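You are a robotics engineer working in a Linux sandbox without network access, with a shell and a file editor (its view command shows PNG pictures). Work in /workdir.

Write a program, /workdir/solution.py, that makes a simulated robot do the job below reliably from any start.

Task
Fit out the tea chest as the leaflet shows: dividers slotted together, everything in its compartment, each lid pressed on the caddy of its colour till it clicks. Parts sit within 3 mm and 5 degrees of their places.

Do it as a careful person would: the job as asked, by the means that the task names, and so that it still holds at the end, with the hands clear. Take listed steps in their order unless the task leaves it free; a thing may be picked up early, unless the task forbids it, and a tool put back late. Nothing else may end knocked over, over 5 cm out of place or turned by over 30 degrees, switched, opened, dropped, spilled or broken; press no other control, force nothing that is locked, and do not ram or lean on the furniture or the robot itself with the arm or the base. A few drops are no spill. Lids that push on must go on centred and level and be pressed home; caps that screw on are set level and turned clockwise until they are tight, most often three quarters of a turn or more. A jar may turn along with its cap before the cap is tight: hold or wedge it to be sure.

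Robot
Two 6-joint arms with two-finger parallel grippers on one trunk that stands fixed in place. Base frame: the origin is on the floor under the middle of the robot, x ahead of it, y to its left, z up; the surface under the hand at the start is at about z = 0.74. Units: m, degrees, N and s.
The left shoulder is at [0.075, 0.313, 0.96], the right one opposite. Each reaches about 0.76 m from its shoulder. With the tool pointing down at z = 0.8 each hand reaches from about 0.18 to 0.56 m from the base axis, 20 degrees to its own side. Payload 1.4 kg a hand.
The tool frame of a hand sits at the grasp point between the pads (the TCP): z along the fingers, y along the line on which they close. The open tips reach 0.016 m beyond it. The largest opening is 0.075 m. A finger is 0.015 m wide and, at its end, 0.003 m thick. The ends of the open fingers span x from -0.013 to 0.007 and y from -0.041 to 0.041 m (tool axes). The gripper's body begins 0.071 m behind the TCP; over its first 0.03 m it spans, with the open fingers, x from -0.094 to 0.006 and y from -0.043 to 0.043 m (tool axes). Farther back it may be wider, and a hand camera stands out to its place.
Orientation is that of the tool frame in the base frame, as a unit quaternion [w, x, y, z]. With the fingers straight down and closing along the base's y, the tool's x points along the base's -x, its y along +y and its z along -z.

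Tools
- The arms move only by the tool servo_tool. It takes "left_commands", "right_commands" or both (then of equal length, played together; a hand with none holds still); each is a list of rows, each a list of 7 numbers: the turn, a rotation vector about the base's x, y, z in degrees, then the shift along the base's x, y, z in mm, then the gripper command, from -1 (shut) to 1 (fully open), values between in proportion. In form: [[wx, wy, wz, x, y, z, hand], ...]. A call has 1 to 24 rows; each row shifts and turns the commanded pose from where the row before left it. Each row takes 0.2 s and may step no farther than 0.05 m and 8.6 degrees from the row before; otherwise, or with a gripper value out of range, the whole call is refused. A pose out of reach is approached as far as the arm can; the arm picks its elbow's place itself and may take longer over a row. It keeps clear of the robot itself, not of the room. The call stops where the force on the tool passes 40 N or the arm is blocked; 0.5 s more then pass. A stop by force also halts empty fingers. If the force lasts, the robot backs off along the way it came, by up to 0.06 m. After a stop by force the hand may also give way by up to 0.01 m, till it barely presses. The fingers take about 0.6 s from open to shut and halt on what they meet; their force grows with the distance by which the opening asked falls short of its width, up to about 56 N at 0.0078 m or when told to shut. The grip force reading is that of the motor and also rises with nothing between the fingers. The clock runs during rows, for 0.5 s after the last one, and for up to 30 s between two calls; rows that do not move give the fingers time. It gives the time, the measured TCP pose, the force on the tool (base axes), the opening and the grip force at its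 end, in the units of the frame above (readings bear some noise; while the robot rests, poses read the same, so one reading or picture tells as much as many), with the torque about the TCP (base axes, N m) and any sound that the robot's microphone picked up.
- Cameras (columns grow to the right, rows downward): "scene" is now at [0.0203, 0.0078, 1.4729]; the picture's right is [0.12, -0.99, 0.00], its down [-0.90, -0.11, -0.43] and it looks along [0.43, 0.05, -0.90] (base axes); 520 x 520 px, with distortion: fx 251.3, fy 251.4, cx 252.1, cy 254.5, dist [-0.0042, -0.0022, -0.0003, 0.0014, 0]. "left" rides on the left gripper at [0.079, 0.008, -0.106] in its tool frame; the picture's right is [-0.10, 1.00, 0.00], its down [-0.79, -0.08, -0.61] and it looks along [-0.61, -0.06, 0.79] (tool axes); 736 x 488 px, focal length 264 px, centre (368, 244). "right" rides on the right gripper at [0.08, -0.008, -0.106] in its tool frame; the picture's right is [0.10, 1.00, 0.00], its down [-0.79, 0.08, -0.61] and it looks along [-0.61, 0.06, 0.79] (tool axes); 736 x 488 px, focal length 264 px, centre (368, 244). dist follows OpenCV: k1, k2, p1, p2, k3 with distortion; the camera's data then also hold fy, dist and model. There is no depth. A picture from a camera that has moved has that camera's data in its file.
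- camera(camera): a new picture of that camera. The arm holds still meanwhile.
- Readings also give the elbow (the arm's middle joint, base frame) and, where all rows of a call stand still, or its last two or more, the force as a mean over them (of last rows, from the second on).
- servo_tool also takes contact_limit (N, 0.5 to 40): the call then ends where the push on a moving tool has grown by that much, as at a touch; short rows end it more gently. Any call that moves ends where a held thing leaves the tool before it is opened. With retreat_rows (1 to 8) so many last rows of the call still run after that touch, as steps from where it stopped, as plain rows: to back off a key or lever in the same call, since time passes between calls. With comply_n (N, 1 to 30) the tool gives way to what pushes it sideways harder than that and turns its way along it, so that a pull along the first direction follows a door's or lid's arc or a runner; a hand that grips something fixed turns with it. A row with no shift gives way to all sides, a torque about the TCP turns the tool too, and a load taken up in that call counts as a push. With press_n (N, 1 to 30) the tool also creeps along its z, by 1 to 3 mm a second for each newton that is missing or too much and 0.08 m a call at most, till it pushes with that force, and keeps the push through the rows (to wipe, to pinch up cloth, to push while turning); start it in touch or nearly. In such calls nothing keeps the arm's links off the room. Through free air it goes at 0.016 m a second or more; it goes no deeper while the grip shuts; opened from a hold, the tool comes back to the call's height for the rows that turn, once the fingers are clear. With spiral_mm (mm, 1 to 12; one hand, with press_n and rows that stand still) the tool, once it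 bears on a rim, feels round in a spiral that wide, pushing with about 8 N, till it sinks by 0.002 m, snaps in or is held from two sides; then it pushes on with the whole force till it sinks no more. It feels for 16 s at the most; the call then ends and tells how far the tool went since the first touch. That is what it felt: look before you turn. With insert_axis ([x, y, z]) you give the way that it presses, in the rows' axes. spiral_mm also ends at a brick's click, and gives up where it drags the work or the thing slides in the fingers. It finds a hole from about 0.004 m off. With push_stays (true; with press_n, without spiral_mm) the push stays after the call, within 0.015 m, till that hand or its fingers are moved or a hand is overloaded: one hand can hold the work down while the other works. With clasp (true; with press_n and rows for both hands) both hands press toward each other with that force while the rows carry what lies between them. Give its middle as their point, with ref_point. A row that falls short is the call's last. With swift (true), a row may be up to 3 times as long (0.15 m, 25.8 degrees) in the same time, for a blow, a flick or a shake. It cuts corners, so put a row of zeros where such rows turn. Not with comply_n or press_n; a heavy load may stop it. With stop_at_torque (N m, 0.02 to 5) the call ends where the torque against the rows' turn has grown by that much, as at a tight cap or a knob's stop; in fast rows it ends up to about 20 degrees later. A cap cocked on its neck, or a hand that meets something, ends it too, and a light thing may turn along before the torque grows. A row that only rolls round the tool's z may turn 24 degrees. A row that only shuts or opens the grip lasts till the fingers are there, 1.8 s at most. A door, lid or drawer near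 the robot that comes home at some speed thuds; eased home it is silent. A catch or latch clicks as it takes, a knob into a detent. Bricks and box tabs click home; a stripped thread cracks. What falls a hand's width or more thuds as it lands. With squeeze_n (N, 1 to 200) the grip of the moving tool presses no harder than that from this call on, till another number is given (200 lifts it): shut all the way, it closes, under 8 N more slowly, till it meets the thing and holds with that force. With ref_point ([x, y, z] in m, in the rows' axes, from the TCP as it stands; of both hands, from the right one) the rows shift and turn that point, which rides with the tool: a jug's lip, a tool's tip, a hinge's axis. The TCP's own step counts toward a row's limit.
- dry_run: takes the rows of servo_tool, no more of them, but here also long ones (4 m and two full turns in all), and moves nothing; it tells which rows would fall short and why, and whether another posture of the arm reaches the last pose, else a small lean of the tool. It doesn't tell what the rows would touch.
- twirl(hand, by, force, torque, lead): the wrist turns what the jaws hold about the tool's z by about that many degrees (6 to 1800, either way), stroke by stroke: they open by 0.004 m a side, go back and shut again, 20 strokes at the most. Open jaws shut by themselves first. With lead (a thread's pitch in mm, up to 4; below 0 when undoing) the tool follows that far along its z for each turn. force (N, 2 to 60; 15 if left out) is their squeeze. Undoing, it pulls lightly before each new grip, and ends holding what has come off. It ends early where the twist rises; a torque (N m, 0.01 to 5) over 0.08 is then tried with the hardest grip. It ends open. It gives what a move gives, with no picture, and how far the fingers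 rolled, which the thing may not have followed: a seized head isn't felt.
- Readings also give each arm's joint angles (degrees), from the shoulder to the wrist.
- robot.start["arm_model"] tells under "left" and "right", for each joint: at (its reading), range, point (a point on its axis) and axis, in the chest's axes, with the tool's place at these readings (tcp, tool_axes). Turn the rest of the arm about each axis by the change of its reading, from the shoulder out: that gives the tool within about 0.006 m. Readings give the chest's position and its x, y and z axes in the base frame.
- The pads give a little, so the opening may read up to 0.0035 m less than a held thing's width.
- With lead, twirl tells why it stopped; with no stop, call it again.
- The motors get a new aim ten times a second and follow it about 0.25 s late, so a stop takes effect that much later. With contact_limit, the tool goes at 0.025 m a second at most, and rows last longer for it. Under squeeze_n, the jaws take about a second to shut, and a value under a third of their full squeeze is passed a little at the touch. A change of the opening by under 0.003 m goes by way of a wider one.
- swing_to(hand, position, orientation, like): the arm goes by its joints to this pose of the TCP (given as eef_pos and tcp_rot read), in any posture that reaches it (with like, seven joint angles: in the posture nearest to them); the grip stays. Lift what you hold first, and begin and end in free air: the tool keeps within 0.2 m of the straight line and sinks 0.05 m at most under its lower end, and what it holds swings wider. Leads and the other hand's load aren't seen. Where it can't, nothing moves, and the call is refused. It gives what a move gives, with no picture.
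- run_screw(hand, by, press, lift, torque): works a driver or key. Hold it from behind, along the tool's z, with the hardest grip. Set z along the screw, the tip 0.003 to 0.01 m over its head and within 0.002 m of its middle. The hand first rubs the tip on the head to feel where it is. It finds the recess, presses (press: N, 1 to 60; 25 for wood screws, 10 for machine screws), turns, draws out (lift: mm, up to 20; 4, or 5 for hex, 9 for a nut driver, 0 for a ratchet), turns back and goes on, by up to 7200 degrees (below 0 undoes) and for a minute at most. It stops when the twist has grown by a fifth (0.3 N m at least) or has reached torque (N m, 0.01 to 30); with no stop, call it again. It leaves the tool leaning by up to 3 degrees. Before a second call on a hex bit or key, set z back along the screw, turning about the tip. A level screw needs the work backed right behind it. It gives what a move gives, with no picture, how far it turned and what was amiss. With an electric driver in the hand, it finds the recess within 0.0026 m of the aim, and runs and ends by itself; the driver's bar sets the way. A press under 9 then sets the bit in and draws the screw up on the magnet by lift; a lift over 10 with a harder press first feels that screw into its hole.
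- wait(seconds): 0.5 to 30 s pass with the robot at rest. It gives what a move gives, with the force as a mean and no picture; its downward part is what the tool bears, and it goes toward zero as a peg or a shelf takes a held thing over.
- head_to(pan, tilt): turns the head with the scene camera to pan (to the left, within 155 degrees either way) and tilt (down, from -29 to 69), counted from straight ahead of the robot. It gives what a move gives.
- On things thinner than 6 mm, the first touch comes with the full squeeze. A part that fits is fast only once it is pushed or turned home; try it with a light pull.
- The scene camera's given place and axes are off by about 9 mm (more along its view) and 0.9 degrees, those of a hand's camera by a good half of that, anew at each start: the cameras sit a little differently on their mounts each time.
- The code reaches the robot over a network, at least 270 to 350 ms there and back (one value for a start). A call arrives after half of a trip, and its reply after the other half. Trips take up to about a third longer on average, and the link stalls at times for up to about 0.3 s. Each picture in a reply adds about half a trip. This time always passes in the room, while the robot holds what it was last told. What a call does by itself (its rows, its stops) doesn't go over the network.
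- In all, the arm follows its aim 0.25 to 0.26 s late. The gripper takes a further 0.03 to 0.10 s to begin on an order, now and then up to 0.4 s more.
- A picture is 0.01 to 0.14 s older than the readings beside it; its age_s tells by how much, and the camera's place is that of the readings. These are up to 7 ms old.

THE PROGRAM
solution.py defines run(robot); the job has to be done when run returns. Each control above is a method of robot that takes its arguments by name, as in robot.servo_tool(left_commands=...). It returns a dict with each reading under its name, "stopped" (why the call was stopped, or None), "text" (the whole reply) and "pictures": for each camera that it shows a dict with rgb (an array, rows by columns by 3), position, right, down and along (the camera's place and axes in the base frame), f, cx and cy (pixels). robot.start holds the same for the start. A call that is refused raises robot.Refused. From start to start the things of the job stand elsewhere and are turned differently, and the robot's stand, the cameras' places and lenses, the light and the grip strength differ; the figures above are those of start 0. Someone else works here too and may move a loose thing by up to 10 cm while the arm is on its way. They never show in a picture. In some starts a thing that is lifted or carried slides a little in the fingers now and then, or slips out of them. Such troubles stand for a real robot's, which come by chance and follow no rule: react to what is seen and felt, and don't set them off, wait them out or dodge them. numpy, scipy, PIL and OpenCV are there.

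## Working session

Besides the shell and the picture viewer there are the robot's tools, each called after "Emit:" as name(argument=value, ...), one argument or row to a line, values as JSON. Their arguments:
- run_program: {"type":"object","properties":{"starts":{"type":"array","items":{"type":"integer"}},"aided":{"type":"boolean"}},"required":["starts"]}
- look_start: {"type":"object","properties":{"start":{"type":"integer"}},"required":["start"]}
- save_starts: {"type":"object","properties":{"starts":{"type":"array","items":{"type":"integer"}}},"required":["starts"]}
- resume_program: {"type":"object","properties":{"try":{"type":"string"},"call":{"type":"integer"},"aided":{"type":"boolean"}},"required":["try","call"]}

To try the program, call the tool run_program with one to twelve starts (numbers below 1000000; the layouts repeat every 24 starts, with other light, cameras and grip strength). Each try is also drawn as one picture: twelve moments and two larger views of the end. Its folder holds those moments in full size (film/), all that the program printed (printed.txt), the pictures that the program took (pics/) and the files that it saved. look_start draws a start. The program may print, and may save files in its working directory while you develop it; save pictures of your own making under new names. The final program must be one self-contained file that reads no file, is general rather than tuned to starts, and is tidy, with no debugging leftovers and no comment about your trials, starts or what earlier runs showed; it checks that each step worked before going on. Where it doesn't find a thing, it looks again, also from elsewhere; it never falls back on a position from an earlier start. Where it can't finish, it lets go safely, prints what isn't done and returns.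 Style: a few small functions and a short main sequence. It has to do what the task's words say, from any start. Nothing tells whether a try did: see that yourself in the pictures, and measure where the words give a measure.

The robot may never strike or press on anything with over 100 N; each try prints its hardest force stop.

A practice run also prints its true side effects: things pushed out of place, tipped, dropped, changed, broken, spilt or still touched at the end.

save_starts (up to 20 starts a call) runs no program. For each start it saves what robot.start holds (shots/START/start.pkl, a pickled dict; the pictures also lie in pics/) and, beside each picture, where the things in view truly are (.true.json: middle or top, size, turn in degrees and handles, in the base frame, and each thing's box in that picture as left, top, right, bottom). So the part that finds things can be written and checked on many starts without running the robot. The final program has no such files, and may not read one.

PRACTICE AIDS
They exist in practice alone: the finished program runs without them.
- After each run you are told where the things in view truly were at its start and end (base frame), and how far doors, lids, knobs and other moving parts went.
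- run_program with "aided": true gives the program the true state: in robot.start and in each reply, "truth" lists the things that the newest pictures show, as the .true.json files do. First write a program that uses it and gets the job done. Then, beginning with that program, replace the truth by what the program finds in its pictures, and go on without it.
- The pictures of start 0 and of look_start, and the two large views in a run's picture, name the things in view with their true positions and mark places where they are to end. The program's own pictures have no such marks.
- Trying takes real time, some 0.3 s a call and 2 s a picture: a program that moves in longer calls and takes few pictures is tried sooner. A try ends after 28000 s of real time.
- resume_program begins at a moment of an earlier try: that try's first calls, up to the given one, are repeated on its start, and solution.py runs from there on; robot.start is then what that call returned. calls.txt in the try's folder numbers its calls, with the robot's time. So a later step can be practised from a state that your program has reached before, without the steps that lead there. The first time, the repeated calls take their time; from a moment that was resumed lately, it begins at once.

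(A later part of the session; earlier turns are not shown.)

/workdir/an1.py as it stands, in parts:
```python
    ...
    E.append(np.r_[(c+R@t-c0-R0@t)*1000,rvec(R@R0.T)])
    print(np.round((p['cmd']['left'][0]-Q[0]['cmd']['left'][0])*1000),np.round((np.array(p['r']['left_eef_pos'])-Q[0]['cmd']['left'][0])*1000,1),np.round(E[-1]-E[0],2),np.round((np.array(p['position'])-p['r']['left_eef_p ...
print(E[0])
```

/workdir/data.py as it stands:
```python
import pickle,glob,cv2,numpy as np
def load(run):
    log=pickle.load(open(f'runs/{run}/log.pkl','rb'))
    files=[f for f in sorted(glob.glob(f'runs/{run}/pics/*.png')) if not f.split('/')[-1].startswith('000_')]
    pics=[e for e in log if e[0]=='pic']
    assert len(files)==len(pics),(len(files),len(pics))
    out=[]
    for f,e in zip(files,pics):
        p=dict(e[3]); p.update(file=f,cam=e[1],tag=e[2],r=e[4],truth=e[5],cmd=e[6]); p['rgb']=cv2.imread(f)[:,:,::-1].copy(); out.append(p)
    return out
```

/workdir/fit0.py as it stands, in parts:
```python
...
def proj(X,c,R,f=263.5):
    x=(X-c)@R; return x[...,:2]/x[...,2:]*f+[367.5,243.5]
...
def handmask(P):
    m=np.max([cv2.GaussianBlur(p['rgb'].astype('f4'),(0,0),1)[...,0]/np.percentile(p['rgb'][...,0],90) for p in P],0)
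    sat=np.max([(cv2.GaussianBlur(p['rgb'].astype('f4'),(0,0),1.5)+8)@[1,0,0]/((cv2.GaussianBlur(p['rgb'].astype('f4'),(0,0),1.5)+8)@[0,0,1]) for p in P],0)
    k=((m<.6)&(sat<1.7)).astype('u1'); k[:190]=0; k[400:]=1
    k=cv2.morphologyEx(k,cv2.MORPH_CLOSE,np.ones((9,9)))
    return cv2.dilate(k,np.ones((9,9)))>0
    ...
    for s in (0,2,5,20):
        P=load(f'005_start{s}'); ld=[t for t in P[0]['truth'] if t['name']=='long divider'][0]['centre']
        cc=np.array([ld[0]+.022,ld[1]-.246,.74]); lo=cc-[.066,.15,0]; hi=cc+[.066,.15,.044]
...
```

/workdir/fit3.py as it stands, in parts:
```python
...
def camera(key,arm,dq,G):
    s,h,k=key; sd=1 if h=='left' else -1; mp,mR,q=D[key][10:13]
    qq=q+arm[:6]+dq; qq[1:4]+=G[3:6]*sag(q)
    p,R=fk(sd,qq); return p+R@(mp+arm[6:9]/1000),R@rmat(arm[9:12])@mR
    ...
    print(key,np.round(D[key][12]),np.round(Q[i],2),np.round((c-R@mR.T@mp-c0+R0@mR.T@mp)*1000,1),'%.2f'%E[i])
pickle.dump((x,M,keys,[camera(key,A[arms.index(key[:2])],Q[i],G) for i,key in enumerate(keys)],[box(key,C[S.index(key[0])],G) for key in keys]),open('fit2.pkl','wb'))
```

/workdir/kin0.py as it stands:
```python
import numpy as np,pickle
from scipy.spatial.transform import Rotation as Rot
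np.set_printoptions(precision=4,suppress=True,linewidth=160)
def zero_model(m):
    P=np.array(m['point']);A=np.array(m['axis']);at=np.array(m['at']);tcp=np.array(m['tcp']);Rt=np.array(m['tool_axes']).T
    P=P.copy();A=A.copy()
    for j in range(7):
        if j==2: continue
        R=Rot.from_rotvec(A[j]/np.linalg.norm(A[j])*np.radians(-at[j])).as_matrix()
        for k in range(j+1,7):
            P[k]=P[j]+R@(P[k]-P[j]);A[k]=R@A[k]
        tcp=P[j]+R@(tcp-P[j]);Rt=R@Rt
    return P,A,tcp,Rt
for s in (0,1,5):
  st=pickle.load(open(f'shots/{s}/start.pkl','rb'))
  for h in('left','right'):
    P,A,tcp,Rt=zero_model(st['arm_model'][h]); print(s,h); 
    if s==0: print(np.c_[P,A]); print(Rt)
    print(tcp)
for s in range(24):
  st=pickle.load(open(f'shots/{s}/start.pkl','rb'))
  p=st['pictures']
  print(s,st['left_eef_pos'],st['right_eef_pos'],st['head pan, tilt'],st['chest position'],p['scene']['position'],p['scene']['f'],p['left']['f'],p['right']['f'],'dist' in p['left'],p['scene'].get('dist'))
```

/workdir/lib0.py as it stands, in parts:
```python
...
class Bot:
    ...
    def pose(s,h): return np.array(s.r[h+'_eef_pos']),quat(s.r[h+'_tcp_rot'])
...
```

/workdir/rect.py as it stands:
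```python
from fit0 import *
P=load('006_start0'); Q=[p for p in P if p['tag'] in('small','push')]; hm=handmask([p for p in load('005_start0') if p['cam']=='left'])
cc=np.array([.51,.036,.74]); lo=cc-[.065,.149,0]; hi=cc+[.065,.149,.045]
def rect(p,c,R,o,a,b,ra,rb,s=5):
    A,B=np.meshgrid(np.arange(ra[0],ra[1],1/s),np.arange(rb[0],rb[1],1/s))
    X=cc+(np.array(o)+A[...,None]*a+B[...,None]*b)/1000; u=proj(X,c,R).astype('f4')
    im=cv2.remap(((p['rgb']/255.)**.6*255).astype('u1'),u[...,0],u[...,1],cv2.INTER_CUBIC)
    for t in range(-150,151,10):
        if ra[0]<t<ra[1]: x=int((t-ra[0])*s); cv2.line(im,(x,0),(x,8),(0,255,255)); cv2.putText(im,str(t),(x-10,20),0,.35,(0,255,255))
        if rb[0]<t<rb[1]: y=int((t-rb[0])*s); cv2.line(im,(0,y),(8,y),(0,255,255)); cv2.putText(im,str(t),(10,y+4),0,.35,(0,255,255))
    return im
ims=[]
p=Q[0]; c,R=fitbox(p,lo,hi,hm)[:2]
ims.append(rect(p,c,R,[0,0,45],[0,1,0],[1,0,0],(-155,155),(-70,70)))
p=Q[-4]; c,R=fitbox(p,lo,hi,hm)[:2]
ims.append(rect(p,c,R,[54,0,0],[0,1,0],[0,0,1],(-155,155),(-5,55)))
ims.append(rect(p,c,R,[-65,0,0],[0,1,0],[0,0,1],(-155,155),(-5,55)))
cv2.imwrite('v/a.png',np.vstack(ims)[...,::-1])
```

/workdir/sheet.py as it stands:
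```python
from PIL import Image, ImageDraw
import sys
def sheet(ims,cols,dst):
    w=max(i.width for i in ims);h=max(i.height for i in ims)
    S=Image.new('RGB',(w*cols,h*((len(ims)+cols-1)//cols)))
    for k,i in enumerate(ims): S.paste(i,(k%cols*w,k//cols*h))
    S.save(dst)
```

```bash
cd /workdir; cat > an4.py <<'E'
from fit0 import *
import collections
x,M,keys,CAM,BOX=pickle.load(open('fit2.pkl','rb'))
G=x[:7];print('G',G,'chest',x[7:15]);print(np.round(x[15:111].reshape(8,12),1))
S=(0,2,5,20); PP={s:load(f'005_start{s}') for s in S}
st=collections.defaultdict(list)
for s in S:
  T={}
  for p in PP[s]:
    for t in p['truth'] or []: T[t['name'],tuple(np.round(t['centre'],2))]=t
  for h in('left','right'):
    Q=[p for p in PP[s] if p['cam']==h]; hm=handmask(Q)
    a=np.concatenate([p['rgb'][::4,::4].reshape(-1,3) for p in Q]).astype(float); l=a.sum(1); w=np.median(a[l>np.percentile(l,75)],0); print(s,h,w,len(T))
    for k in range(14):
      i=keys.index((s,h,k)); c,R=CAM[i]; im=cv2.GaussianBlur(Q[k]['rgb'].astype('f4'),(0,0),.7)
      def samp(name,X):
        X=np.array(X); 
        if ((X-c)@R)[2]<.05 or np.linalg.norm(X-c)>.4: return
        u=np.round(proj(X,c,R)).astype(int)
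        if 0<u[0]<735 and 0<u[1]<487 and not hm[u[1],u[0]]: st[name].append(im[u[1],u[0]]/w)
      lo,hi=BOX[i]; m=(lo+hi)/2
      samp('chest floor',[m[0]+.02,m[1],.747]); 
      if c[0]<lo[0]-.04: samp('chest front',[lo[0],m[1]+.1,.762]); samp('plaque',[lo[0],m[1]+.035,.762])
      samp('table',[lo[0]-.06,m[1],.74])
      for t in T.values():
        n=t['name']; p=np.array(t['centre']); d=c-p; d[2]=0; d/=np.linalg.norm(d)
        if t['tilt']>3: continue
        if 'lid' in n: samp(n,p+[0,0,.008]); samp('mat?',p+d*.04-[0,0,.008])
        elif 'caddy' in n: samp(n,p+d*.023+[0,0,.010]); samp('tea',p+[0,0,.028])
        elif 'honey' in n: samp(n,p+d*.021+[0,0,.011]); samp('cap',p+[0,0,.029])
        elif 'creamer' in n: samp(n,p+d*.021+[0,0,.011]); samp('creamer top',p+[0,0,.029])
        elif 'carton' in n: samp(n,p+[0,0,.029])
        elif 'long' in n and abs(d[1])>.5: samp(n,p+[0,0,.005])
for n,v in sorted(st.items()):
    v=np.array(v); L=np.log(v+.04); a=L[:,0]-(L[:,1]+L[:,2])/2; b=(L[:,1]-L[:,2])*.866
    f=lambda z:np.percentile(z,[15,50,85]).round(2)
    print('%-18s%3d'%(n,len(v)),'hue',f((np.degrees(np.arctan2(b,a))+40)%360-40).round(),'sat',f(np.hypot(a,b)),'val',f(v.max(1)))
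E
python3 an4.py
```

```text
G [-0.4345  0.      0.3802  2.409   4.5313  2.4426 -0.1588] chest [-9.6729 -2.4347 -3.4488 -1.3455 -5.9115 -1.597  14.0614  6.5373]
[[  1.1  -4.    3.1  -1.2   1.5  -2.1   3.6  -9.2   2.9  -0.3   0.4   0.2]
 [ -0.8   0.3  -1.9   5.2  -0.7   0.1   3.3  -3.7  -1.2   0.   -0.1   0.1]
 [  0.7  -0.5  -1.    2.2   2.3  -3.4   1.7   2.9  -1.1   0.1  -0.7   0. ]
 [  0.   -1.1  -0.    0.6  -0.1   2.4   0.6   3.1  -1.7   0.1  -0.2  -0. ]
 [ -0.3  -0.3  -0.9   2.5   0.9   4.5  -0.1  -2.8   3.6  -0.   -0.1  -0. ]
 [  0.7  -1.   -0.2   1.7   2.1   3.7  -5.8   5.   -3.7   0.2  -0.   -0. ]
 [ -1.4   1.9  -5.1   3.    0.7  -4.  -13.    1.6   6.2   0.2   0.3   0. ]
 [  1.6  -6.    7.1  -9.9  -0.4   2.6   1.3  -0.2   1.    0.4  -0.7   0. ]]
0 left [158. 141. 115.] 16
0 right [146. 135. 113.] 16
2 left [183. 169. 143.] 17
2 right [159. 146. 124.] 17
5 left [193. 179. 148.] 17
5 right [166. 154. 130.] 17
20 left [159. 147. 125.] 16
20 right [167. 145. 121.] 16
blue tea caddy      8 hue [209. 210. 213.] sat [0.61 0.79 0.97] val [0.36 0.53 0.58]
cap                 4 hue [24. 32. 37.] sat [0.11 0.18 0.23] val [0.22 0.23 0.24]
chest floor        81 hue [24. 26. 28.] sat [0.39 0.46 0.51] val [0.44 0.5  0.56]
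chest front        47 hue [25. 28. 30.] sat [0.24 0.37 0.49] val [0.3  0.36 0.43]
creamer jar         2 hue [36. 38. 40.] sat [0.09 0.1  0.11] val [0.62 0.71 0.8 ]
creamer top         2 hue [228. 228. 228.] sat [0.02 0.02 0.02] val [1.06 1.06 1.06]
green caddy lid     3 hue [134. 135. 136.] sat [0.73 0.75 0.75] val [0.76 0.79 0.79]
green tea caddy     4 hue [136. 138. 176.] sat [0.41 0.77 0.79] val [0.51 0.56 0.8 ]
honey jar           6 hue [39. 43. 51.] sat [0.39 1.46 2.42] val [0.59 0.76 1.15]
long divider       19 hue [42. 43. 44.] sat [0.58 0.67 0.7 ] val [0.56 0.59 0.7 ]
mat?                5 hue [177. 195. 196.] sat [0.07 0.08 0.1 ] val [0.37 0.48 0.67]
pink sugar carton   6 hue [-25. -25. -24.] sat [0.38 0.38 0.39] val [0.9  0.93 1.  ]
plaque             62 hue [40. 45. 46.] sat [0.45 0.69 0.83] val [0.55 0.65 0.71]
purple tea caddy   31 hue [ 30. 279. 284.] sat [0.15 0.4  0.56] val [0.39 0.5  0.58]
red tea caddy       3 hue [  5.   8. 157.] sat [0.33 0.79 1.09] val [0.64 0.71 0.87]
table              67 hue [ 75. 219. 251.] sat [0.   0.01 0.02] val [0.93 1.01 1.06]
tea                42 hue [57. 60. 62.] sat [0.24 0.28 0.31] val [0.21 0.28 0.33]
yellow caddy lid    1 hue [55. 55. 55.] sat [1.58 1.58 1.58] val [0.95 0.95 0.95]
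yellow tea caddy    4 hue [48. 54. 54.] sat [0.78 1.47 1.52] val [0.59 0.66 0.7 ]
```

```bash
mkdir -p /workdir/src /workdir/old; cd /workdir; mv an?.py fit[123].py fit0.pkl kin0.py rect.py t?.py exp.py old/; cat > src/a_geometry.py <<'E'
"""Fits out the tea chest: dividers, caddies, lids, then the jars and the carton.

Lengths are in mm, angles in degrees, and a pose is a 4 x 4 matrix in the base frame.
The arms' readings are only roughly true, so each arm is first calibrated against the
chest, and every grasp and placement is then aimed from pictures of the hand cameras.
"""
import itertools

import cv2
import numpy as np
from scipy.optimize import least_squares
from scipy.spatial.transform import Rotation

cv2.setNumThreads(1)
X, Y, Z = 0, 1, 2


class Setback(Exception):
    """A step did not work out and has to be planned anew."""


# ---------------------------------------------------------------- geometry

def shift(x=0., y=0., z=0.):
    poses = np.tile(np.eye(4), np.broadcast(x, y, z).shape + (1, 1))
    poses[..., X, 3], poses[..., Y, 3], poses[..., Z, 3] = x, y, z
    return poses


def turn(axis, angle):
    angle = np.radians(angle)
    a, b = (axis + 1) % 3, (axis + 2) % 3
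    poses = np.tile(np.eye(4), angle.shape + (1, 1))
    poses[..., a, a] = poses[..., b, b] = np.cos(angle)
    poses[..., b, a], poses[..., a, b] = np.sin(angle), -np.sin(angle)
    return poses


def twist(vector):
    """The pose(s) of a shift and a rotation vector, given as six numbers."""
    vector = np.array(vector, float)
    poses = shift(*vector[..., :3].T)
    poses[..., :3, :3] = Rotation.from_rotvec(vector[..., 3:], degrees=True).as_matrix()
    return poses


def untwist(pose):
    rotation = Rotation.from_matrix(pose[..., :3, :3]).as_rotvec(degrees=True)
    return np.concatenate([pose[..., :3, 3], rotation], -1)


def inv(pose):
    return np.linalg.inv(pose)


def norm(vectors):
    return np.linalg.norm(vectors, axis=-1)


def unit(vectors):
    return vectors / np.maximum(norm(vectors), 1e-9)[..., None]


def place_of(pose):
    return pose[..., :3, 3]


def rotate(pose, vectors):
    return vectors @ np.swapaxes(pose[..., :3, :3], -1, -2)


def apply(pose, points):
    """Points in the frame of one pose, or of each of many, as seen from outside."""
    return rotate(pose, points) + (pose[..., None, :3, 3] if pose.ndim > 2 else pose[:3, 3])


def step_between(a, b):
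    """The shift and the rotation vector, in base axes, that lead from pose a to pose b."""
    return np.concatenate([place_of(b) - place_of(a), untwist(b @ inv(a))[..., 3:]], -1)


def stepped(pose, step):
    return shift(*(place_of(pose) + step[:3])) @ twist([0, 0, 0, *step[3:]]) \
        @ shift(*-place_of(pose)) @ pose


def heading_of(pose):
    return np.degrees(np.arctan2(pose[..., Y, X], pose[..., X, X]))


def lean_of(pose):
    return np.degrees(np.arccos(np.clip(pose[..., Z, Z], -1, 1)))


def grid(*axes):
    """All combinations of the values, as one flat array for each axis."""
    return [values.ravel() for values in np.meshgrid(*axes, indexing="ij")]


def pointing(heading, tilt):
    """The tool's attitude with the fingers tilted from straight down toward a heading."""
    return turn(Z, heading) @ turn(Y, 180. - np.asarray(tilt))


# ---------------------------------------------------------------- kinematics

LOWEST = np.array([-148., -88, 2, -88, 2, -118])
HIGHEST = np.array([173., 118, 175, 88, 178, 118])
UPPER_ARM, FOREARM, WRIST = 264., np.hypot(60, 245), 74.
ELBOW_BEND = np.degrees(np.arctan2(60, 245))
HAND = (44., 0., 166.3)


def shoulder(side):
    return np.array([60., 300. * side, 960.])


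def forward(side, joints):
    q = np.moveaxis(joints, -1, 0)
    return (shift(*shoulder(side)) @ turn(Z, -side * q[0]) @ shift(x=20)
            @ turn(Y, q[1]) @ shift(z=UPPER_ARM) @ turn(Y, q[2]) @ shift(-60, 0, 245)
            @ turn(Y, q[3]) @ shift(z=WRIST) @ turn(X, -side * q[4]) @ turn(Y, q[5])
            @ turn(X, 90. * side) @ shift(*HAND))


def inverse(side, tool):
    """Joint angles for the tool pose(s), and by how many mm the arm could stretch farther."""
    wrist = place_of(tool @ inv(shift(*HAND))) - shoulder(side)
    bearing = np.degrees(np.arctan2(wrist[..., Y], wrist[..., X]))
    m = turn(Z, -bearing) @ tool @ turn(X, -90. * side)
    pitch = np.arctan2(-side * m[..., 0, 1], -side * m[..., 2, 1]) % (2 * np.pi)
    swing = np.arccos(np.clip(m[..., 1, 1], -1, 1))
    roll = np.arctan2(-side * m[..., 1, 0], side * m[..., 1, 2])
    out = norm(wrist[..., :2]) - 20 - WRIST * np.sin(pitch)
    up = wrist[..., Z] - WRIST * np.cos(pitch)
    span = np.hypot(out, up)
    cosine = (span ** 2 - UPPER_ARM ** 2 - FOREARM ** 2) / (2 * UPPER_ARM * FOREARM)
    bend = np.arccos(np.clip(cosine, -1, 1))
    lift = np.arctan2(out, up) - np.arctan2(FOREARM * np.sin(bend),
                                            UPPER_ARM + FOREARM * np.cos(bend))
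    elbow = bend + np.radians(ELBOW_BEND)
    rest = np.degrees([lift, elbow, pitch - lift - elbow, swing, roll])
    return np.stack([-side * bearing, *rest], -1), UPPER_ARM + FOREARM - span


def jacobian(side, joints):
    """The tool's shift and turn for one degree of each joint, as columns."""
    return step_between(forward(side, joints), forward(side, joints + .01 * np.eye(6))).T / .01
E
cat > src/b_shapes.py <<'E'


# ---------------------------------------------------------------- shapes

# Colours as hue, its spread, and the ranges of saturation and of brightness (table = 1).
COLOURS = {
    "brown": (25, 9, (.17, .8), (.04, .85)), "wood": (44, 6, (.35, 1.15), (.15, 1.6)),
    "green": (136, 22, (.3, 9), (.08, 9)), "yellow": (55, 7, (.85, 9), (.15, 9)),
    "red": (4, 9, (.55, 9), (.15, 9)), "blue": (211, 16, (.35, 9), (.08, 9)),
    "purple": (280, 18, (.25, 9), (.08, 9)), "pink": (-24, 13, (.2, .75), (.2, 9)),
    "amber": (41, 7, (.95, 9), (.15, 9)), "dark": (0, 999, (-1, .6), (-1, .33)),
    "white": (0, 999, (-1, .2), (.4, 9)),
}
EDGE_STEP = 3.


def line(start, end, outward, colour=None, step=EDGE_STEP):
    """Samples of an edge: points, directions, the side facing out and the colour inside."""
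    start, end = np.array(start, float), np.array(end, float)
    count = int(np.clip(norm(end - start) / step, 2, 50))
    points = start + np.outer((np.arange(count) + .5) / count, end - start)
    return [(point, unit(end - start), outward, colour) for point in points]


def box_edges(eye, low, high, colour):
    """The edges of a box that show from the eye; those of its outline bear its colour."""
    corners, edges = np.array([low, high], float), []
    for along, i, j in itertools.product(range(3), (0, 1), (0, 1)):
        a, b = (along + 1) % 3, (along + 2) % 3
        ends, outward = corners.copy(), np.zeros(3)
        ends[:, a], ends[:, b] = corners[i, a], corners[j, b]
        outward[a], outward[b] = 2 * i - 1, 2 * j - 1
        faces = np.sum((eye - ends[0]) * outward > 0)
        if faces:
            edges += line(*ends, outward, colour if faces == 1 else None)
    return edges


def rim_edges(eye, radius, height, up, colour, cap=None, flat=True):
    """The circle that ends a cylinder at its top (up = 1) or foot; if flat, an end face shows."""
    edges, face_shows = [], flat and (eye[Z] - height) * up > 0
    for angle in np.linspace(0, 2 * np.pi, 44, endpoint=False):
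        radial = np.array([np.cos(angle), np.sin(angle), 0])
        point, along = radial * radius + [0, 0, height], [-radial[Y], radial[X], 0]
        wall_shows = (eye - point) @ radial > 0
        if face_shows:
            edges.append((point, along, radial, cap if cap != colour or not wall_shows else None))
        elif wall_shows:
            edges.append((point, along, [0, 0, up], colour))
    return edges


def wall_edges(eye, radius, low, high, colour):
    """The two straight outlines of a cylinder."""
    if norm(eye[:2]) < 1.2 * radius:
        return []
    edges, spread = [], np.arccos(radius / norm(eye[:2]))
    for angle in np.arctan2(eye[Y], eye[X]) + np.array([spread, -spread]):
        radial = np.array([np.cos(angle), np.sin(angle), 0])
        edges += line(radial * radius + [0, 0, low], radial * radius + [0, 0, high], radial, colour)
    return edges


def band_edges(eye, radius, low, high, colour):
    return (wall_edges(eye, radius, low, high, colour)
            + rim_edges(eye, radius, low, -1, colour, flat=False)
            + rim_edges(eye, radius, high, 1, colour, flat=False))


def chest_edges(eye, colour):
    edges = box_edges(eye, (-65, -149, 0), (65, 149, 45), colour)
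    if eye[X] < -90:
        corners = np.array([(-65.5, y, z) for y, z in ((-40, 10.5), (40, 10.5), (40, 34.5), (-40, 34.5))])
        for start, end in zip(corners, np.roll(corners, 1, 0)):
            edges += line(start, end, (start + end) / 2 - corners.mean(0), "wood")
    return edges


def long_edges(eye, colour):
    return box_edges(eye, (-141.5, -2, 0), (141.5, 2, 38), colour)


def short_edges(eye, colour):
    return box_edges(eye, (-57.5, -2, 0), (57.5, 2, 38), colour)


def carton_edges(eye, colour):
    return box_edges(eye, (-23.5, -23.5, 0), (23.5, 23.5, 58), colour)


def lid_edges(eye, colour):
    return (wall_edges(eye, 24.5, 0, 16, colour) + rim_edges(eye, 24.5, 0, -1, colour, colour)
            + rim_edges(eye, 24.5, 16, 1, colour, colour))


def caddy_edges(eye, colour):
    return (wall_edges(eye, 23, 0, 11, colour) + rim_edges(eye, 23, 0, -1, colour)
            + wall_edges(eye, 23, 11, 32, None) + band_edges(eye, 23, 32, 48, colour)
            + wall_edges(eye, 22, 48, 60, None) + rim_edges(eye, 22, 60, 1, None, "dark"))


def jar_edges(eye, colour):
    cap = "dark" if colour == "amber" else colour
    return (wall_edges(eye, 21, 0, 10, colour) + rim_edges(eye, 21, 0, -1, colour, colour)
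            + wall_edges(eye, 21, 10, 34, None) + wall_edges(eye, 21, 34, 44, colour)
            + wall_edges(eye, 20.5, 46, 58, cap) + rim_edges(eye, 20.5, 46, -1, cap, flat=False)
            + rim_edges(eye, 20.5, 58, 1, cap, cap))


# Each kind's edges, its size, and whether it is round. Its origin is the middle of its foot.
KINDS = {
    "chest": (chest_edges, (130, 298, 45), False),
    "long divider": (long_edges, (283, 4, 38), False),
    "short divider": (short_edges, (115, 4, 38), False),
    "carton": (carton_edges, (47, 47, 58), False),
    "caddy": (caddy_edges, (46, 46, 60), True),
    "lid": (lid_edges, (49, 49, 16), True),
    "jar": (jar_edges, (42, 42, 58), True),
}

# A finger's cross-sections: place along the tool's z, back edge along x, thickness.
FINGER = np.array([(16, -4.5, 2), (0, -17, 4), (-14, -31, 6.5), (-36, -51, 16), (-48, -71, 21.5),
                   (-58, -94, 23), (-70, -94, 24)])
FINGER_FRONT = 5.
FULL_OPENING = 75.


def finger_sections(opening):
    """The corners of both fingers' cross-sections, as [finger, section, corner, xyz]."""
    return np.array([[[(x, side * (opening / 2 + y), z)
                       for x in (FINGER_FRONT, back) for y in (0, thickness)]
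                      for z, back, thickness in FINGER] for side in (-1, 1)])
E
```

```text
(no output)
```

```bash
cd /workdir; cat > src/c_vision.py <<'E'


# ---------------------------------------------------------------- vision

class Thing:
    def __init__(self, kind, colour, pose=None, place=None):
        self.kind, self.colour, self.pose, self.place = kind, colour, pose, place
        self.size, self.round = np.array(KINDS[kind][1], float), KINDS[kind][2]

    def __str__(self):
        return f"{self.colour} {self.kind}"

    def edges(self, eye):
        return KINDS[self.kind][0](eye, self.colour)

    def middle(self, pose=None):
        return (self.pose if pose is None else pose) @ shift(z=self.size[Z] / 2)

    def solids(self, pose=None):
        """The boxes or cylinders it is made of: middle pose, half size, whether round."""
        middle = self.middle(pose)
        if self.kind != "chest":
            return [(middle, self.size / 2, self.round)]
        walls = [((x, 0, 0), (5.5, 149, 22.5)) for x in (-59.5, 59.5)]
        walls += [((0, y, 0), (65, 5.5, 22.5)) for y in (-143.5, 143.5)]
        return [(middle @ shift(*at), np.array(half), False) for at, half in walls]


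def hidden(eye, points, solids):
    """Which points one of the solids hides from the eye."""
    result = np.zeros(len(points), bool)
    for middle, half, is_round in solids:
        if is_round:
            local = apply(inv(middle), eye)
            middle = middle @ turn(Z, np.degrees(np.arctan2(local[Y], local[X])))
        origin = apply(inv(middle), points)
        ray = apply(inv(middle), eye) - origin + 1e-6
        first, last = np.sort([(side * half - origin) / ray for side in (-1, 1)], 0)
        result |= np.maximum(first.max(1), 1.5 / norm(ray)) < np.minimum(last.min(1), 1)
    return result


def ramp(values, low, high):
    return np.clip((values - low) / (high - low), 0, 1)


class View:
    """A picture with its camera's pose; colours are counted relative to the table's white."""

    def __init__(self, picture, pose, white):
        self.pose, self.focal = pose, picture["f"]
        self.centre = np.array([picture["cx"], picture["cy"]]) - .5
        self.linear = (picture["rgb"] / white).astype(np.float32)
        self.log = np.log(cv2.GaussianBlur(self.linear, (0, 0), .5) + .06)
        self.covered = np.zeros(self.log.shape[:2], np.float32)
        self.maps = {}

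    def project(self, points):
        local = (points - place_of(self.pose)) @ self.pose[:3, :3]
        pixels = local[..., :2] / np.maximum(local[..., 2:], 1e-3) * self.focal + self.centre
        return np.clip(pixels, -2000, 3000)

    def cast(self, pixels, height):
        """Where the rays through the pixels meet a level plane."""
        flat = (np.asarray(pixels) - self.centre) / self.focal
        rays = rotate(self.pose, np.concatenate([flat, np.ones_like(flat[..., :1])], -1))
        run = (height - self.pose[Z, 3]) / np.minimum(rays[..., 2:], -1e-3)
        return place_of(self.pose) + rays * run

    @staticmethod
    def sample(image, pixels, outside=0.):
        where = pixels.reshape(-1, pixels.shape[-2], 2).astype(np.float32)
        values = cv2.remap(image, where, None, cv2.INTER_LINEAR, borderValue=(outside,) * 4)
        return values.reshape(pixels.shape[:-1] + image.shape[2:])

    def shows(self, pixels):
        return self.sample(self.covered, pixels, 1.) == 0

    def cover(self, tool, opening, margin=5):
        """Marks the pixels that the camera's own hand takes up."""
        sections = finger_sections(opening)
        parts = [finger[k:k + 2].reshape(-1, 3) for finger in sections for k in range(len(FINGER) - 1)]
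        parts.append(np.transpose(grid((-94, 6), (-44, 44), (-63, -125))))
        mask = np.zeros(self.covered.shape, np.uint8)
        for corners in parts:
            pixels = np.round(self.project(apply(tool, corners))).astype(np.int32)
            cv2.fillConvexPoly(mask, cv2.convexHull(pixels), 1)
        self.covered = cv2.dilate(mask, np.ones((margin, margin), np.uint8)).astype(np.float32)

    def map(self, name, blur=0):
        """How much each pixel has the named colour; under "edges", the direction of its edge."""
        if (name, blur) not in self.maps:
            if blur:
                result = cv2.GaussianBlur(self.map(name), (0, 0), blur)
            else:
                result = self.edge_map() if name == "edges" else self.colour_map(*COLOURS[name])
                result[self.covered > 0] = 0
            self.maps[name, blur] = result
        return self.maps[name, blur]

    def edge_map(self):
        smooth = cv2.GaussianBlur(self.log, (0, 0), .8)
        gx, gy = (cv2.Sobel(smooth, -1, *order, scale=1 / 8) for order in ((1, 0), (0, 1)))
        xx, yy, xy = (cv2.transform(a * b, np.ones((1, 3))) for a, b in ((gx, gx), (gy, gy), (gx, gy)))
        return np.dstack([xx - yy, 2 * xy]) / (xx + yy + 6e-4)[..., None]

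    def colour_map(self, hue, spread, saturation, brightness):
        if "hue" not in self.maps:
            smooth = cv2.GaussianBlur(self.linear, (0, 0), .8)
            red, green, blue = cv2.split(np.log(smooth + .04))
            strength, angle = cv2.cartToPolar(red - (green + blue) / 2, (green - blue) * .866)
            self.maps["hue"] = np.degrees(angle), strength, cv2.max(smooth[..., 0], cv2.max(smooth[..., 1], smooth[..., 2]))
        angle, strength, value = self.maps["hue"]
        off = np.abs(angle - hue % 360)
        result = ramp(np.minimum(off, 360 - off), 2 * spread, spread)
        for measure, (low, high) in ((strength, saturation), (value, brightness)):
            result *= ramp(measure, low - .2 * abs(low), low + .2 * abs(low)) * ramp(measure, 1.2 * high, .8 * high)
        return result


class Outline:
    """The edge samples of a shape at a pose, without those that solids hide from the camera."""

    def __init__(self, view, edges_of, pose, solids=()):
        eye = apply(inv(pose), place_of(view.pose))
        points, along, outward, colours = (np.array(column) for column in zip(*edges_of(eye)))
        across = unit(np.cross(along, points - eye))
        across *= np.where(np.sum(across * outward, 1) < 0, -1, 1)[:, None]
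        keep = ~hidden(place_of(view.pose), apply(pose, points), solids)
        keep &= norm(np.cross(along, unit(points - eye))) > .25
        self.total, self.points, self.colours = len(points), points[keep], colours[keep]
        self.across = (across * norm(points - eye)[:, None] / view.focal)[keep]

    def groups(self):
        return [(colour, self.colours == colour) for colour in COLOURS if colour in self.colours]

    def rough_score(self, view, poses, blur):
        """How well the blurred picture bears out each of many poses."""
        inner, outer = (view.project(apply(poses, self.points + side * blur * self.across))
                        for side in (-1, 1))
        nx, ny = np.moveaxis(unit(outer - inner), -1, 0)
        edge = view.sample(view.map("edges", blur * .6), (inner + outer) / 2)
        score = (edge[..., 0] * (nx * nx - ny * ny) + edge[..., 1] * 2 * nx * ny).sum(-1)
        for colour, group in self.groups():
            image = view.map(colour, blur * .6)
            contrast = view.sample(image, inner[:, group]) - view.sample(image, outer[:, group])
            score += contrast.sum(-1) * (.3 if colour in ("white", "dark") else 1.5)
        return score / self.total

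    def match(self, view, pose, reach):
        """Looks across each sample for an edge. Gives its normal, offset, weight and colour."""
        pixels = view.project(apply(pose, self.points))
        normals = unit(view.project(apply(pose, self.points + self.across)) - pixels)
        offsets = np.arange(-reach - 1, reach + 1.1, .5)
        track = pixels[:, None] + normals[:, None] * offsets[:, None]
        aside = normals[:, None, ::-1] * [-1.2, 1.2]
        strips = np.array([view.sample(view.log, track + k * aside) for k in (-1, 0, 1)])
        profile = strips.mean(0)
        slope = norm(profile[:, 2:] - profile[:, :-2])
        slant = norm(strips[2] - strips[0])[:, 1:-1] / 2.4
        left, here, right = slope[:, :-2], slope[:, 1:-1], slope[:, 2:]
        merit = (here >= left) * (here > right) * (here > 2 * slant[:, 1:-1]) * ramp(here, .012, .03)
        merit *= (here / (here + .1)) * np.exp(-.5 * (offsets[2:-2] / reach) ** 2)
        tint = np.full(len(pixels), np.nan)
        for colour, group in self.groups():
            inner, outer = (view.sample(view.map(colour), track[group, 2:-2] + k * normals[group, None])
                            for k in (-2, 2))
            merit[group] *= .25 + np.clip(inner - outer, 0, 1)
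            tint[group] = inner[:, inner.shape[1] // 2]
        at = np.arange(len(pixels)), merit.argmax(1)
        bulge = np.maximum(2 * here[at] - left[at] - right[at], 1e-6)
        offset = offsets[2:-2][at[1]] + .25 * (right[at] - left[at]) / bulge
        shown = view.shows(track).all(1)
        weight = shown * (merit[at] > 0) * np.maximum(ramp(here[at], 0, .08), .3)
        return pixels, normals, np.where(weight > 0, offset, 0), weight, shown, tint


class Fit:
    """Fits a shape's edges to a picture.

    The shape may shift and turn about the pivot by about the given spread (six numbers).
    The result has the pose, the share of the samples that show, the share of these that
    lie on an edge (support) and have their colour (tint), and the remaining spread.
    """

    def __init__(self, view, edges_of, start, pivot, spread, solids=(), search=True):
        self.view, self.edges_of, self.solids = view, edges_of, solids
        self.pivot, self.lever, self.prior = pivot, inv(pivot) @ start, np.array(spread, float)
        self.pose, self.offset, self.spread = start, np.zeros(6), self.prior
        self.shown = self.support = self.tint = self.quality = 0.
        if search:
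            self.search()
        for reach in (4, 3, 2, 2):
            self.refine(reach)

    def pose_at(self, offsets):
        return self.pivot @ twist(offsets) @ self.lever

    def search(self):
        outline = Outline(self.view, self.edges_of, self.pose, self.solids)
        if len(outline.points) < 8:
            return
        pixels = self.view.project(apply(self.pose_at(np.diag(self.prior)), outline.points))
        swing = np.median(norm(pixels - self.view.project(apply(self.pose, outline.points))), 1).max()
        random, best = np.random.default_rng(0), np.zeros((1, 6))
        for count, width in ((1200, 1.2), (500, .3), (300, .12)):
            offsets = best[np.arange(count) % len(best)] + random.normal(size=(count, 6)) * self.prior * width
            offsets = np.vstack([best, offsets])
            blur = 6 if swing * width > 18 else 3 if swing * width > 5 else 1.5
            score = outline.rough_score(self.view, self.pose_at(offsets), blur)
            best = offsets[np.argsort(.004 * norm(offsets / self.prior) ** 2 - score)[:10]]
        self.offset, self.pose = best[0], self.pose_at(best[0])

    def refine(self, reach):
        outline = Outline(self.view, self.edges_of, self.pose, self.solids)
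        if len(outline.points) < 8:
            return
        pixels, normals, found, weight, shown, tint = outline.match(self.view, self.pose, reach)
        for _ in range(4):
            poses = self.pose_at(self.offset + .01 * np.eye(7, 6))
            moved = np.sum((self.view.project(apply(poses, outline.points)) - pixels) * normals, -1)
            miss, slopes = found - moved[6], (moved[:6] - moved[6]) / .01
            trust = weight / (1 + (miss / (reach * .2)) ** 2) / (reach * .3) ** 2
            information = (slopes * trust) @ slopes.T + np.diag(self.prior ** -2.)
            pull = slopes @ (trust * miss) - self.offset / self.prior ** 2
            self.offset = self.offset + np.linalg.solve(information, pull)
        self.pose, self.spread = self.pose_at(self.offset), np.sqrt(np.diag(inv(information)))
        self.shown = shown.sum() / outline.total
        self.support = np.sum((weight > 0) & (abs(miss) < .8)) / max(shown.sum(), 12)
        tint = tint[shown & ~np.isnan(tint)]
        self.tint = tint.sum() / max(len(tint), 4)
        self.quality = self.support * (.3 + .7 * ramp(self.tint, .1, .6))
        self.debug = (pixels, normals, found, weight, shown, miss)
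E
cat > dev.py <<'E'
import glob,pickle,sys,time,json,os
exec(''.join(open(f).read() for f in sorted(glob.glob('/workdir/src/[a-y]_*.py'))))
from data import load
from sheet import sheet, Image
np.set_printoptions(precision=2,suppress=True,linewidth=170)
NOM={'left':twist([79,8,-106,-28.46,-31.35,91.75]),'right':twist([80,-8,-106,-30.63,-27.68,81.06])}
def campose(p):
    T=shift(*np.array(p['position'])*1000); T[:3,:3]=Rotation.from_matrix(np.c_[p['right'],p['down'],p['along']]).as_matrix(); return T
def whiteof(rgb):
    a=rgb[::4,::4].reshape(-1,3).astype(float); l=a.sum(1); return np.median(a[l>np.percentile(l,80)],0)
def draw(view,fits,box=None,sc=1,text=''):
    im=np.clip(255*np.clip(view.linear*.8,0,1)**.75,0,255).astype('u1'); im[view.covered>0,2]+=40
    if box is None: box=(0,0,im.shape[1],im.shape[0])
    if isinstance(box,int):
        c=np.median(fits[0].debug[0],0).astype(int); c=np.clip(c,box,[im.shape[1]-box,im.shape[0]-box]); box=(c[0]-box,c[1]-box,c[0]+box,c[1]+box)
    im=cv2.resize(im[box[1]:box[3],box[0]:box[2]],None,fx=sc,fy=sc,interpolation=cv2.INTER_CUBIC)
    for f in fits:
        if not hasattr(f,'debug'): continue
        px,n,fo,w,sh,miss=f.debug
        for u,ww,s,m in zip(px,w,sh,miss):
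            if s: cv2.circle(im,tuple(np.round(((u+.5-box[:2])*sc-.5)*8).astype(int).tolist()),8 if sc>1 else 5,(0,255,0) if ww>0 and abs(m)<.8 else (255,0,255),-1,cv2.LINE_AA,3)
    cv2.putText(im,text,(3,12),0,.4,(0,255,255))
    return Image.fromarray(im)
E
cat > t1.py <<'E'
from dev import *
x,M,keys,CAM,BOX=pickle.load(open('fit2.pkl','rb'))
ims=[]; chest=Thing('chest','brown')
for s in (0,2,5,20):
  P=load(f'005_start{s}')
  for h in('left','right'):
    Q=[p for p in P if p['cam']==h]; w=whiteof(np.vstack([p['rgb'] for p in Q])); out=[]
    for k in range(14):
        p=Q[k]; C=campose(p); v=View(p,C,w); v.cover(C@inv(NOM[h]),75,25); i=keys.index((s,h,k))
        T=shift(*(BOX[i][0]+BOX[i][1])[:2]*500+np.random.default_rng(k).normal(size=2)*10,740)
        t=time.time(); f=Fit(v,chest.edges,T,C,[12,12,12,4.5,4.5,4.5]); f=Fit(v,chest.edges,f.pose,f.pose,[6,6,10,3,3,3]); t=time.time()-t
        Ct=shift(*CAM[i][0]*1000); Ct[:3,:3]=CAM[i][1]; Tt=shift(*(BOX[i][0]+BOX[i][1])[:2]*500,740)
        e=untwist(inv(inv(Ct)@Tt)@inv(C)@f.pose); out.append('%.2f/%.1f'%(f.quality,norm(e[:3])))
        if f.quality<.7 or norm(e[:3])>2 or len(ims)<1: ims.append(draw(v,[f],text=f'{s} {h} {k} sh{f.shown:.2f} su{f.support:.2f} ti{f.tint:.2f}'))
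    print(s,h,*out,'%.2fs'%t)
sheet(ims[:6],2,'v/a.png'); print(P[1]['f'],P[1]['cx'],P[0]['cx'],P[0].keys())
E
python3 t1.py
```

```text
0 left 0.91/0.9 0.88/0.3 0.95/0.3 0.99/8.5 0.96/0.6 0.98/0.9 0.97/0.3 0.89/0.4 0.90/0.6 0.81/6.4 0.91/0.5 0.84/9.5 0.94/0.4 0.90/0.6 0.76s
0 right 0.83/0.8 0.94/1.9 0.96/2.6 0.83/1.7 0.89/1.5 0.95/0.6 0.84/1.2 0.87/1.1 0.50/15.9 0.86/0.9 0.95/1.7 0.97/2.1 0.89/0.7 0.93/0.4 0.66s
2 left 0.88/1.6 0.86/2.0 0.88/1.6 0.78/1.3 0.78/1.1 0.91/1.5 0.84/1.0 0.90/2.3 0.90/1.3 0.88/1.1 0.91/2.6 0.88/1.8 0.87/2.4 0.94/2.0 0.59s
2 right 0.95/0.5 0.94/0.4 0.78/1.4 0.96/1.1 0.78/0.5 0.92/0.9 0.99/0.5 0.99/1.4 0.94/0.4 0.93/0.5 0.94/0.9 0.86/1.9 0.92/1.0 0.93/0.4 0.51s
5 left 1.00/3.3 0.84/1.6 0.89/4.1 0.98/0.5 0.88/0.3 1.00/0.3 0.98/0.3 0.95/1.0 0.97/1.2 0.96/0.4 0.93/0.6 0.97/0.3 1.00/1.1 0.97/0.4 0.62s
5 right 0.88/1.7 0.93/1.0 0.85/1.5 0.93/2.3 0.85/1.0 0.71/12.2 0.86/1.4 0.93/2.1 0.94/2.7 0.83/2.7 0.92/0.8 0.86/2.5 0.95/1.8 0.77/0.7 0.49s
20 left 0.66/51.3 0.96/1.1 0.90/0.5 0.82/6.8 0.94/1.4 0.83/0.8 0.84/0.4 0.96/0.2 0.84/0.5 0.94/1.5 0.93/1.4 0.91/0.3 0.91/0.3 0.91/2.0 0.74s
20 right 0.92/3.1 0.96/0.3 0.93/0.4 1.00/0.6 0.96/0.3 0.88/0.3 0.52/7.0 0.91/0.7 0.94/1.1 0.81/0.4 0.99/0.6 0.91/1.5 0.97/0.6 0.87/0.5 0.54s
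263.5 368.0 252.1 dict_keys(['position', 'right', 'down', 'along', 'f', 'cx', 'cy', 'fy', 'dist', 'model', 'age_s', 'file', 'cam', 'tag', 'r', 'truth', 'cmd', 'rgb'])
```

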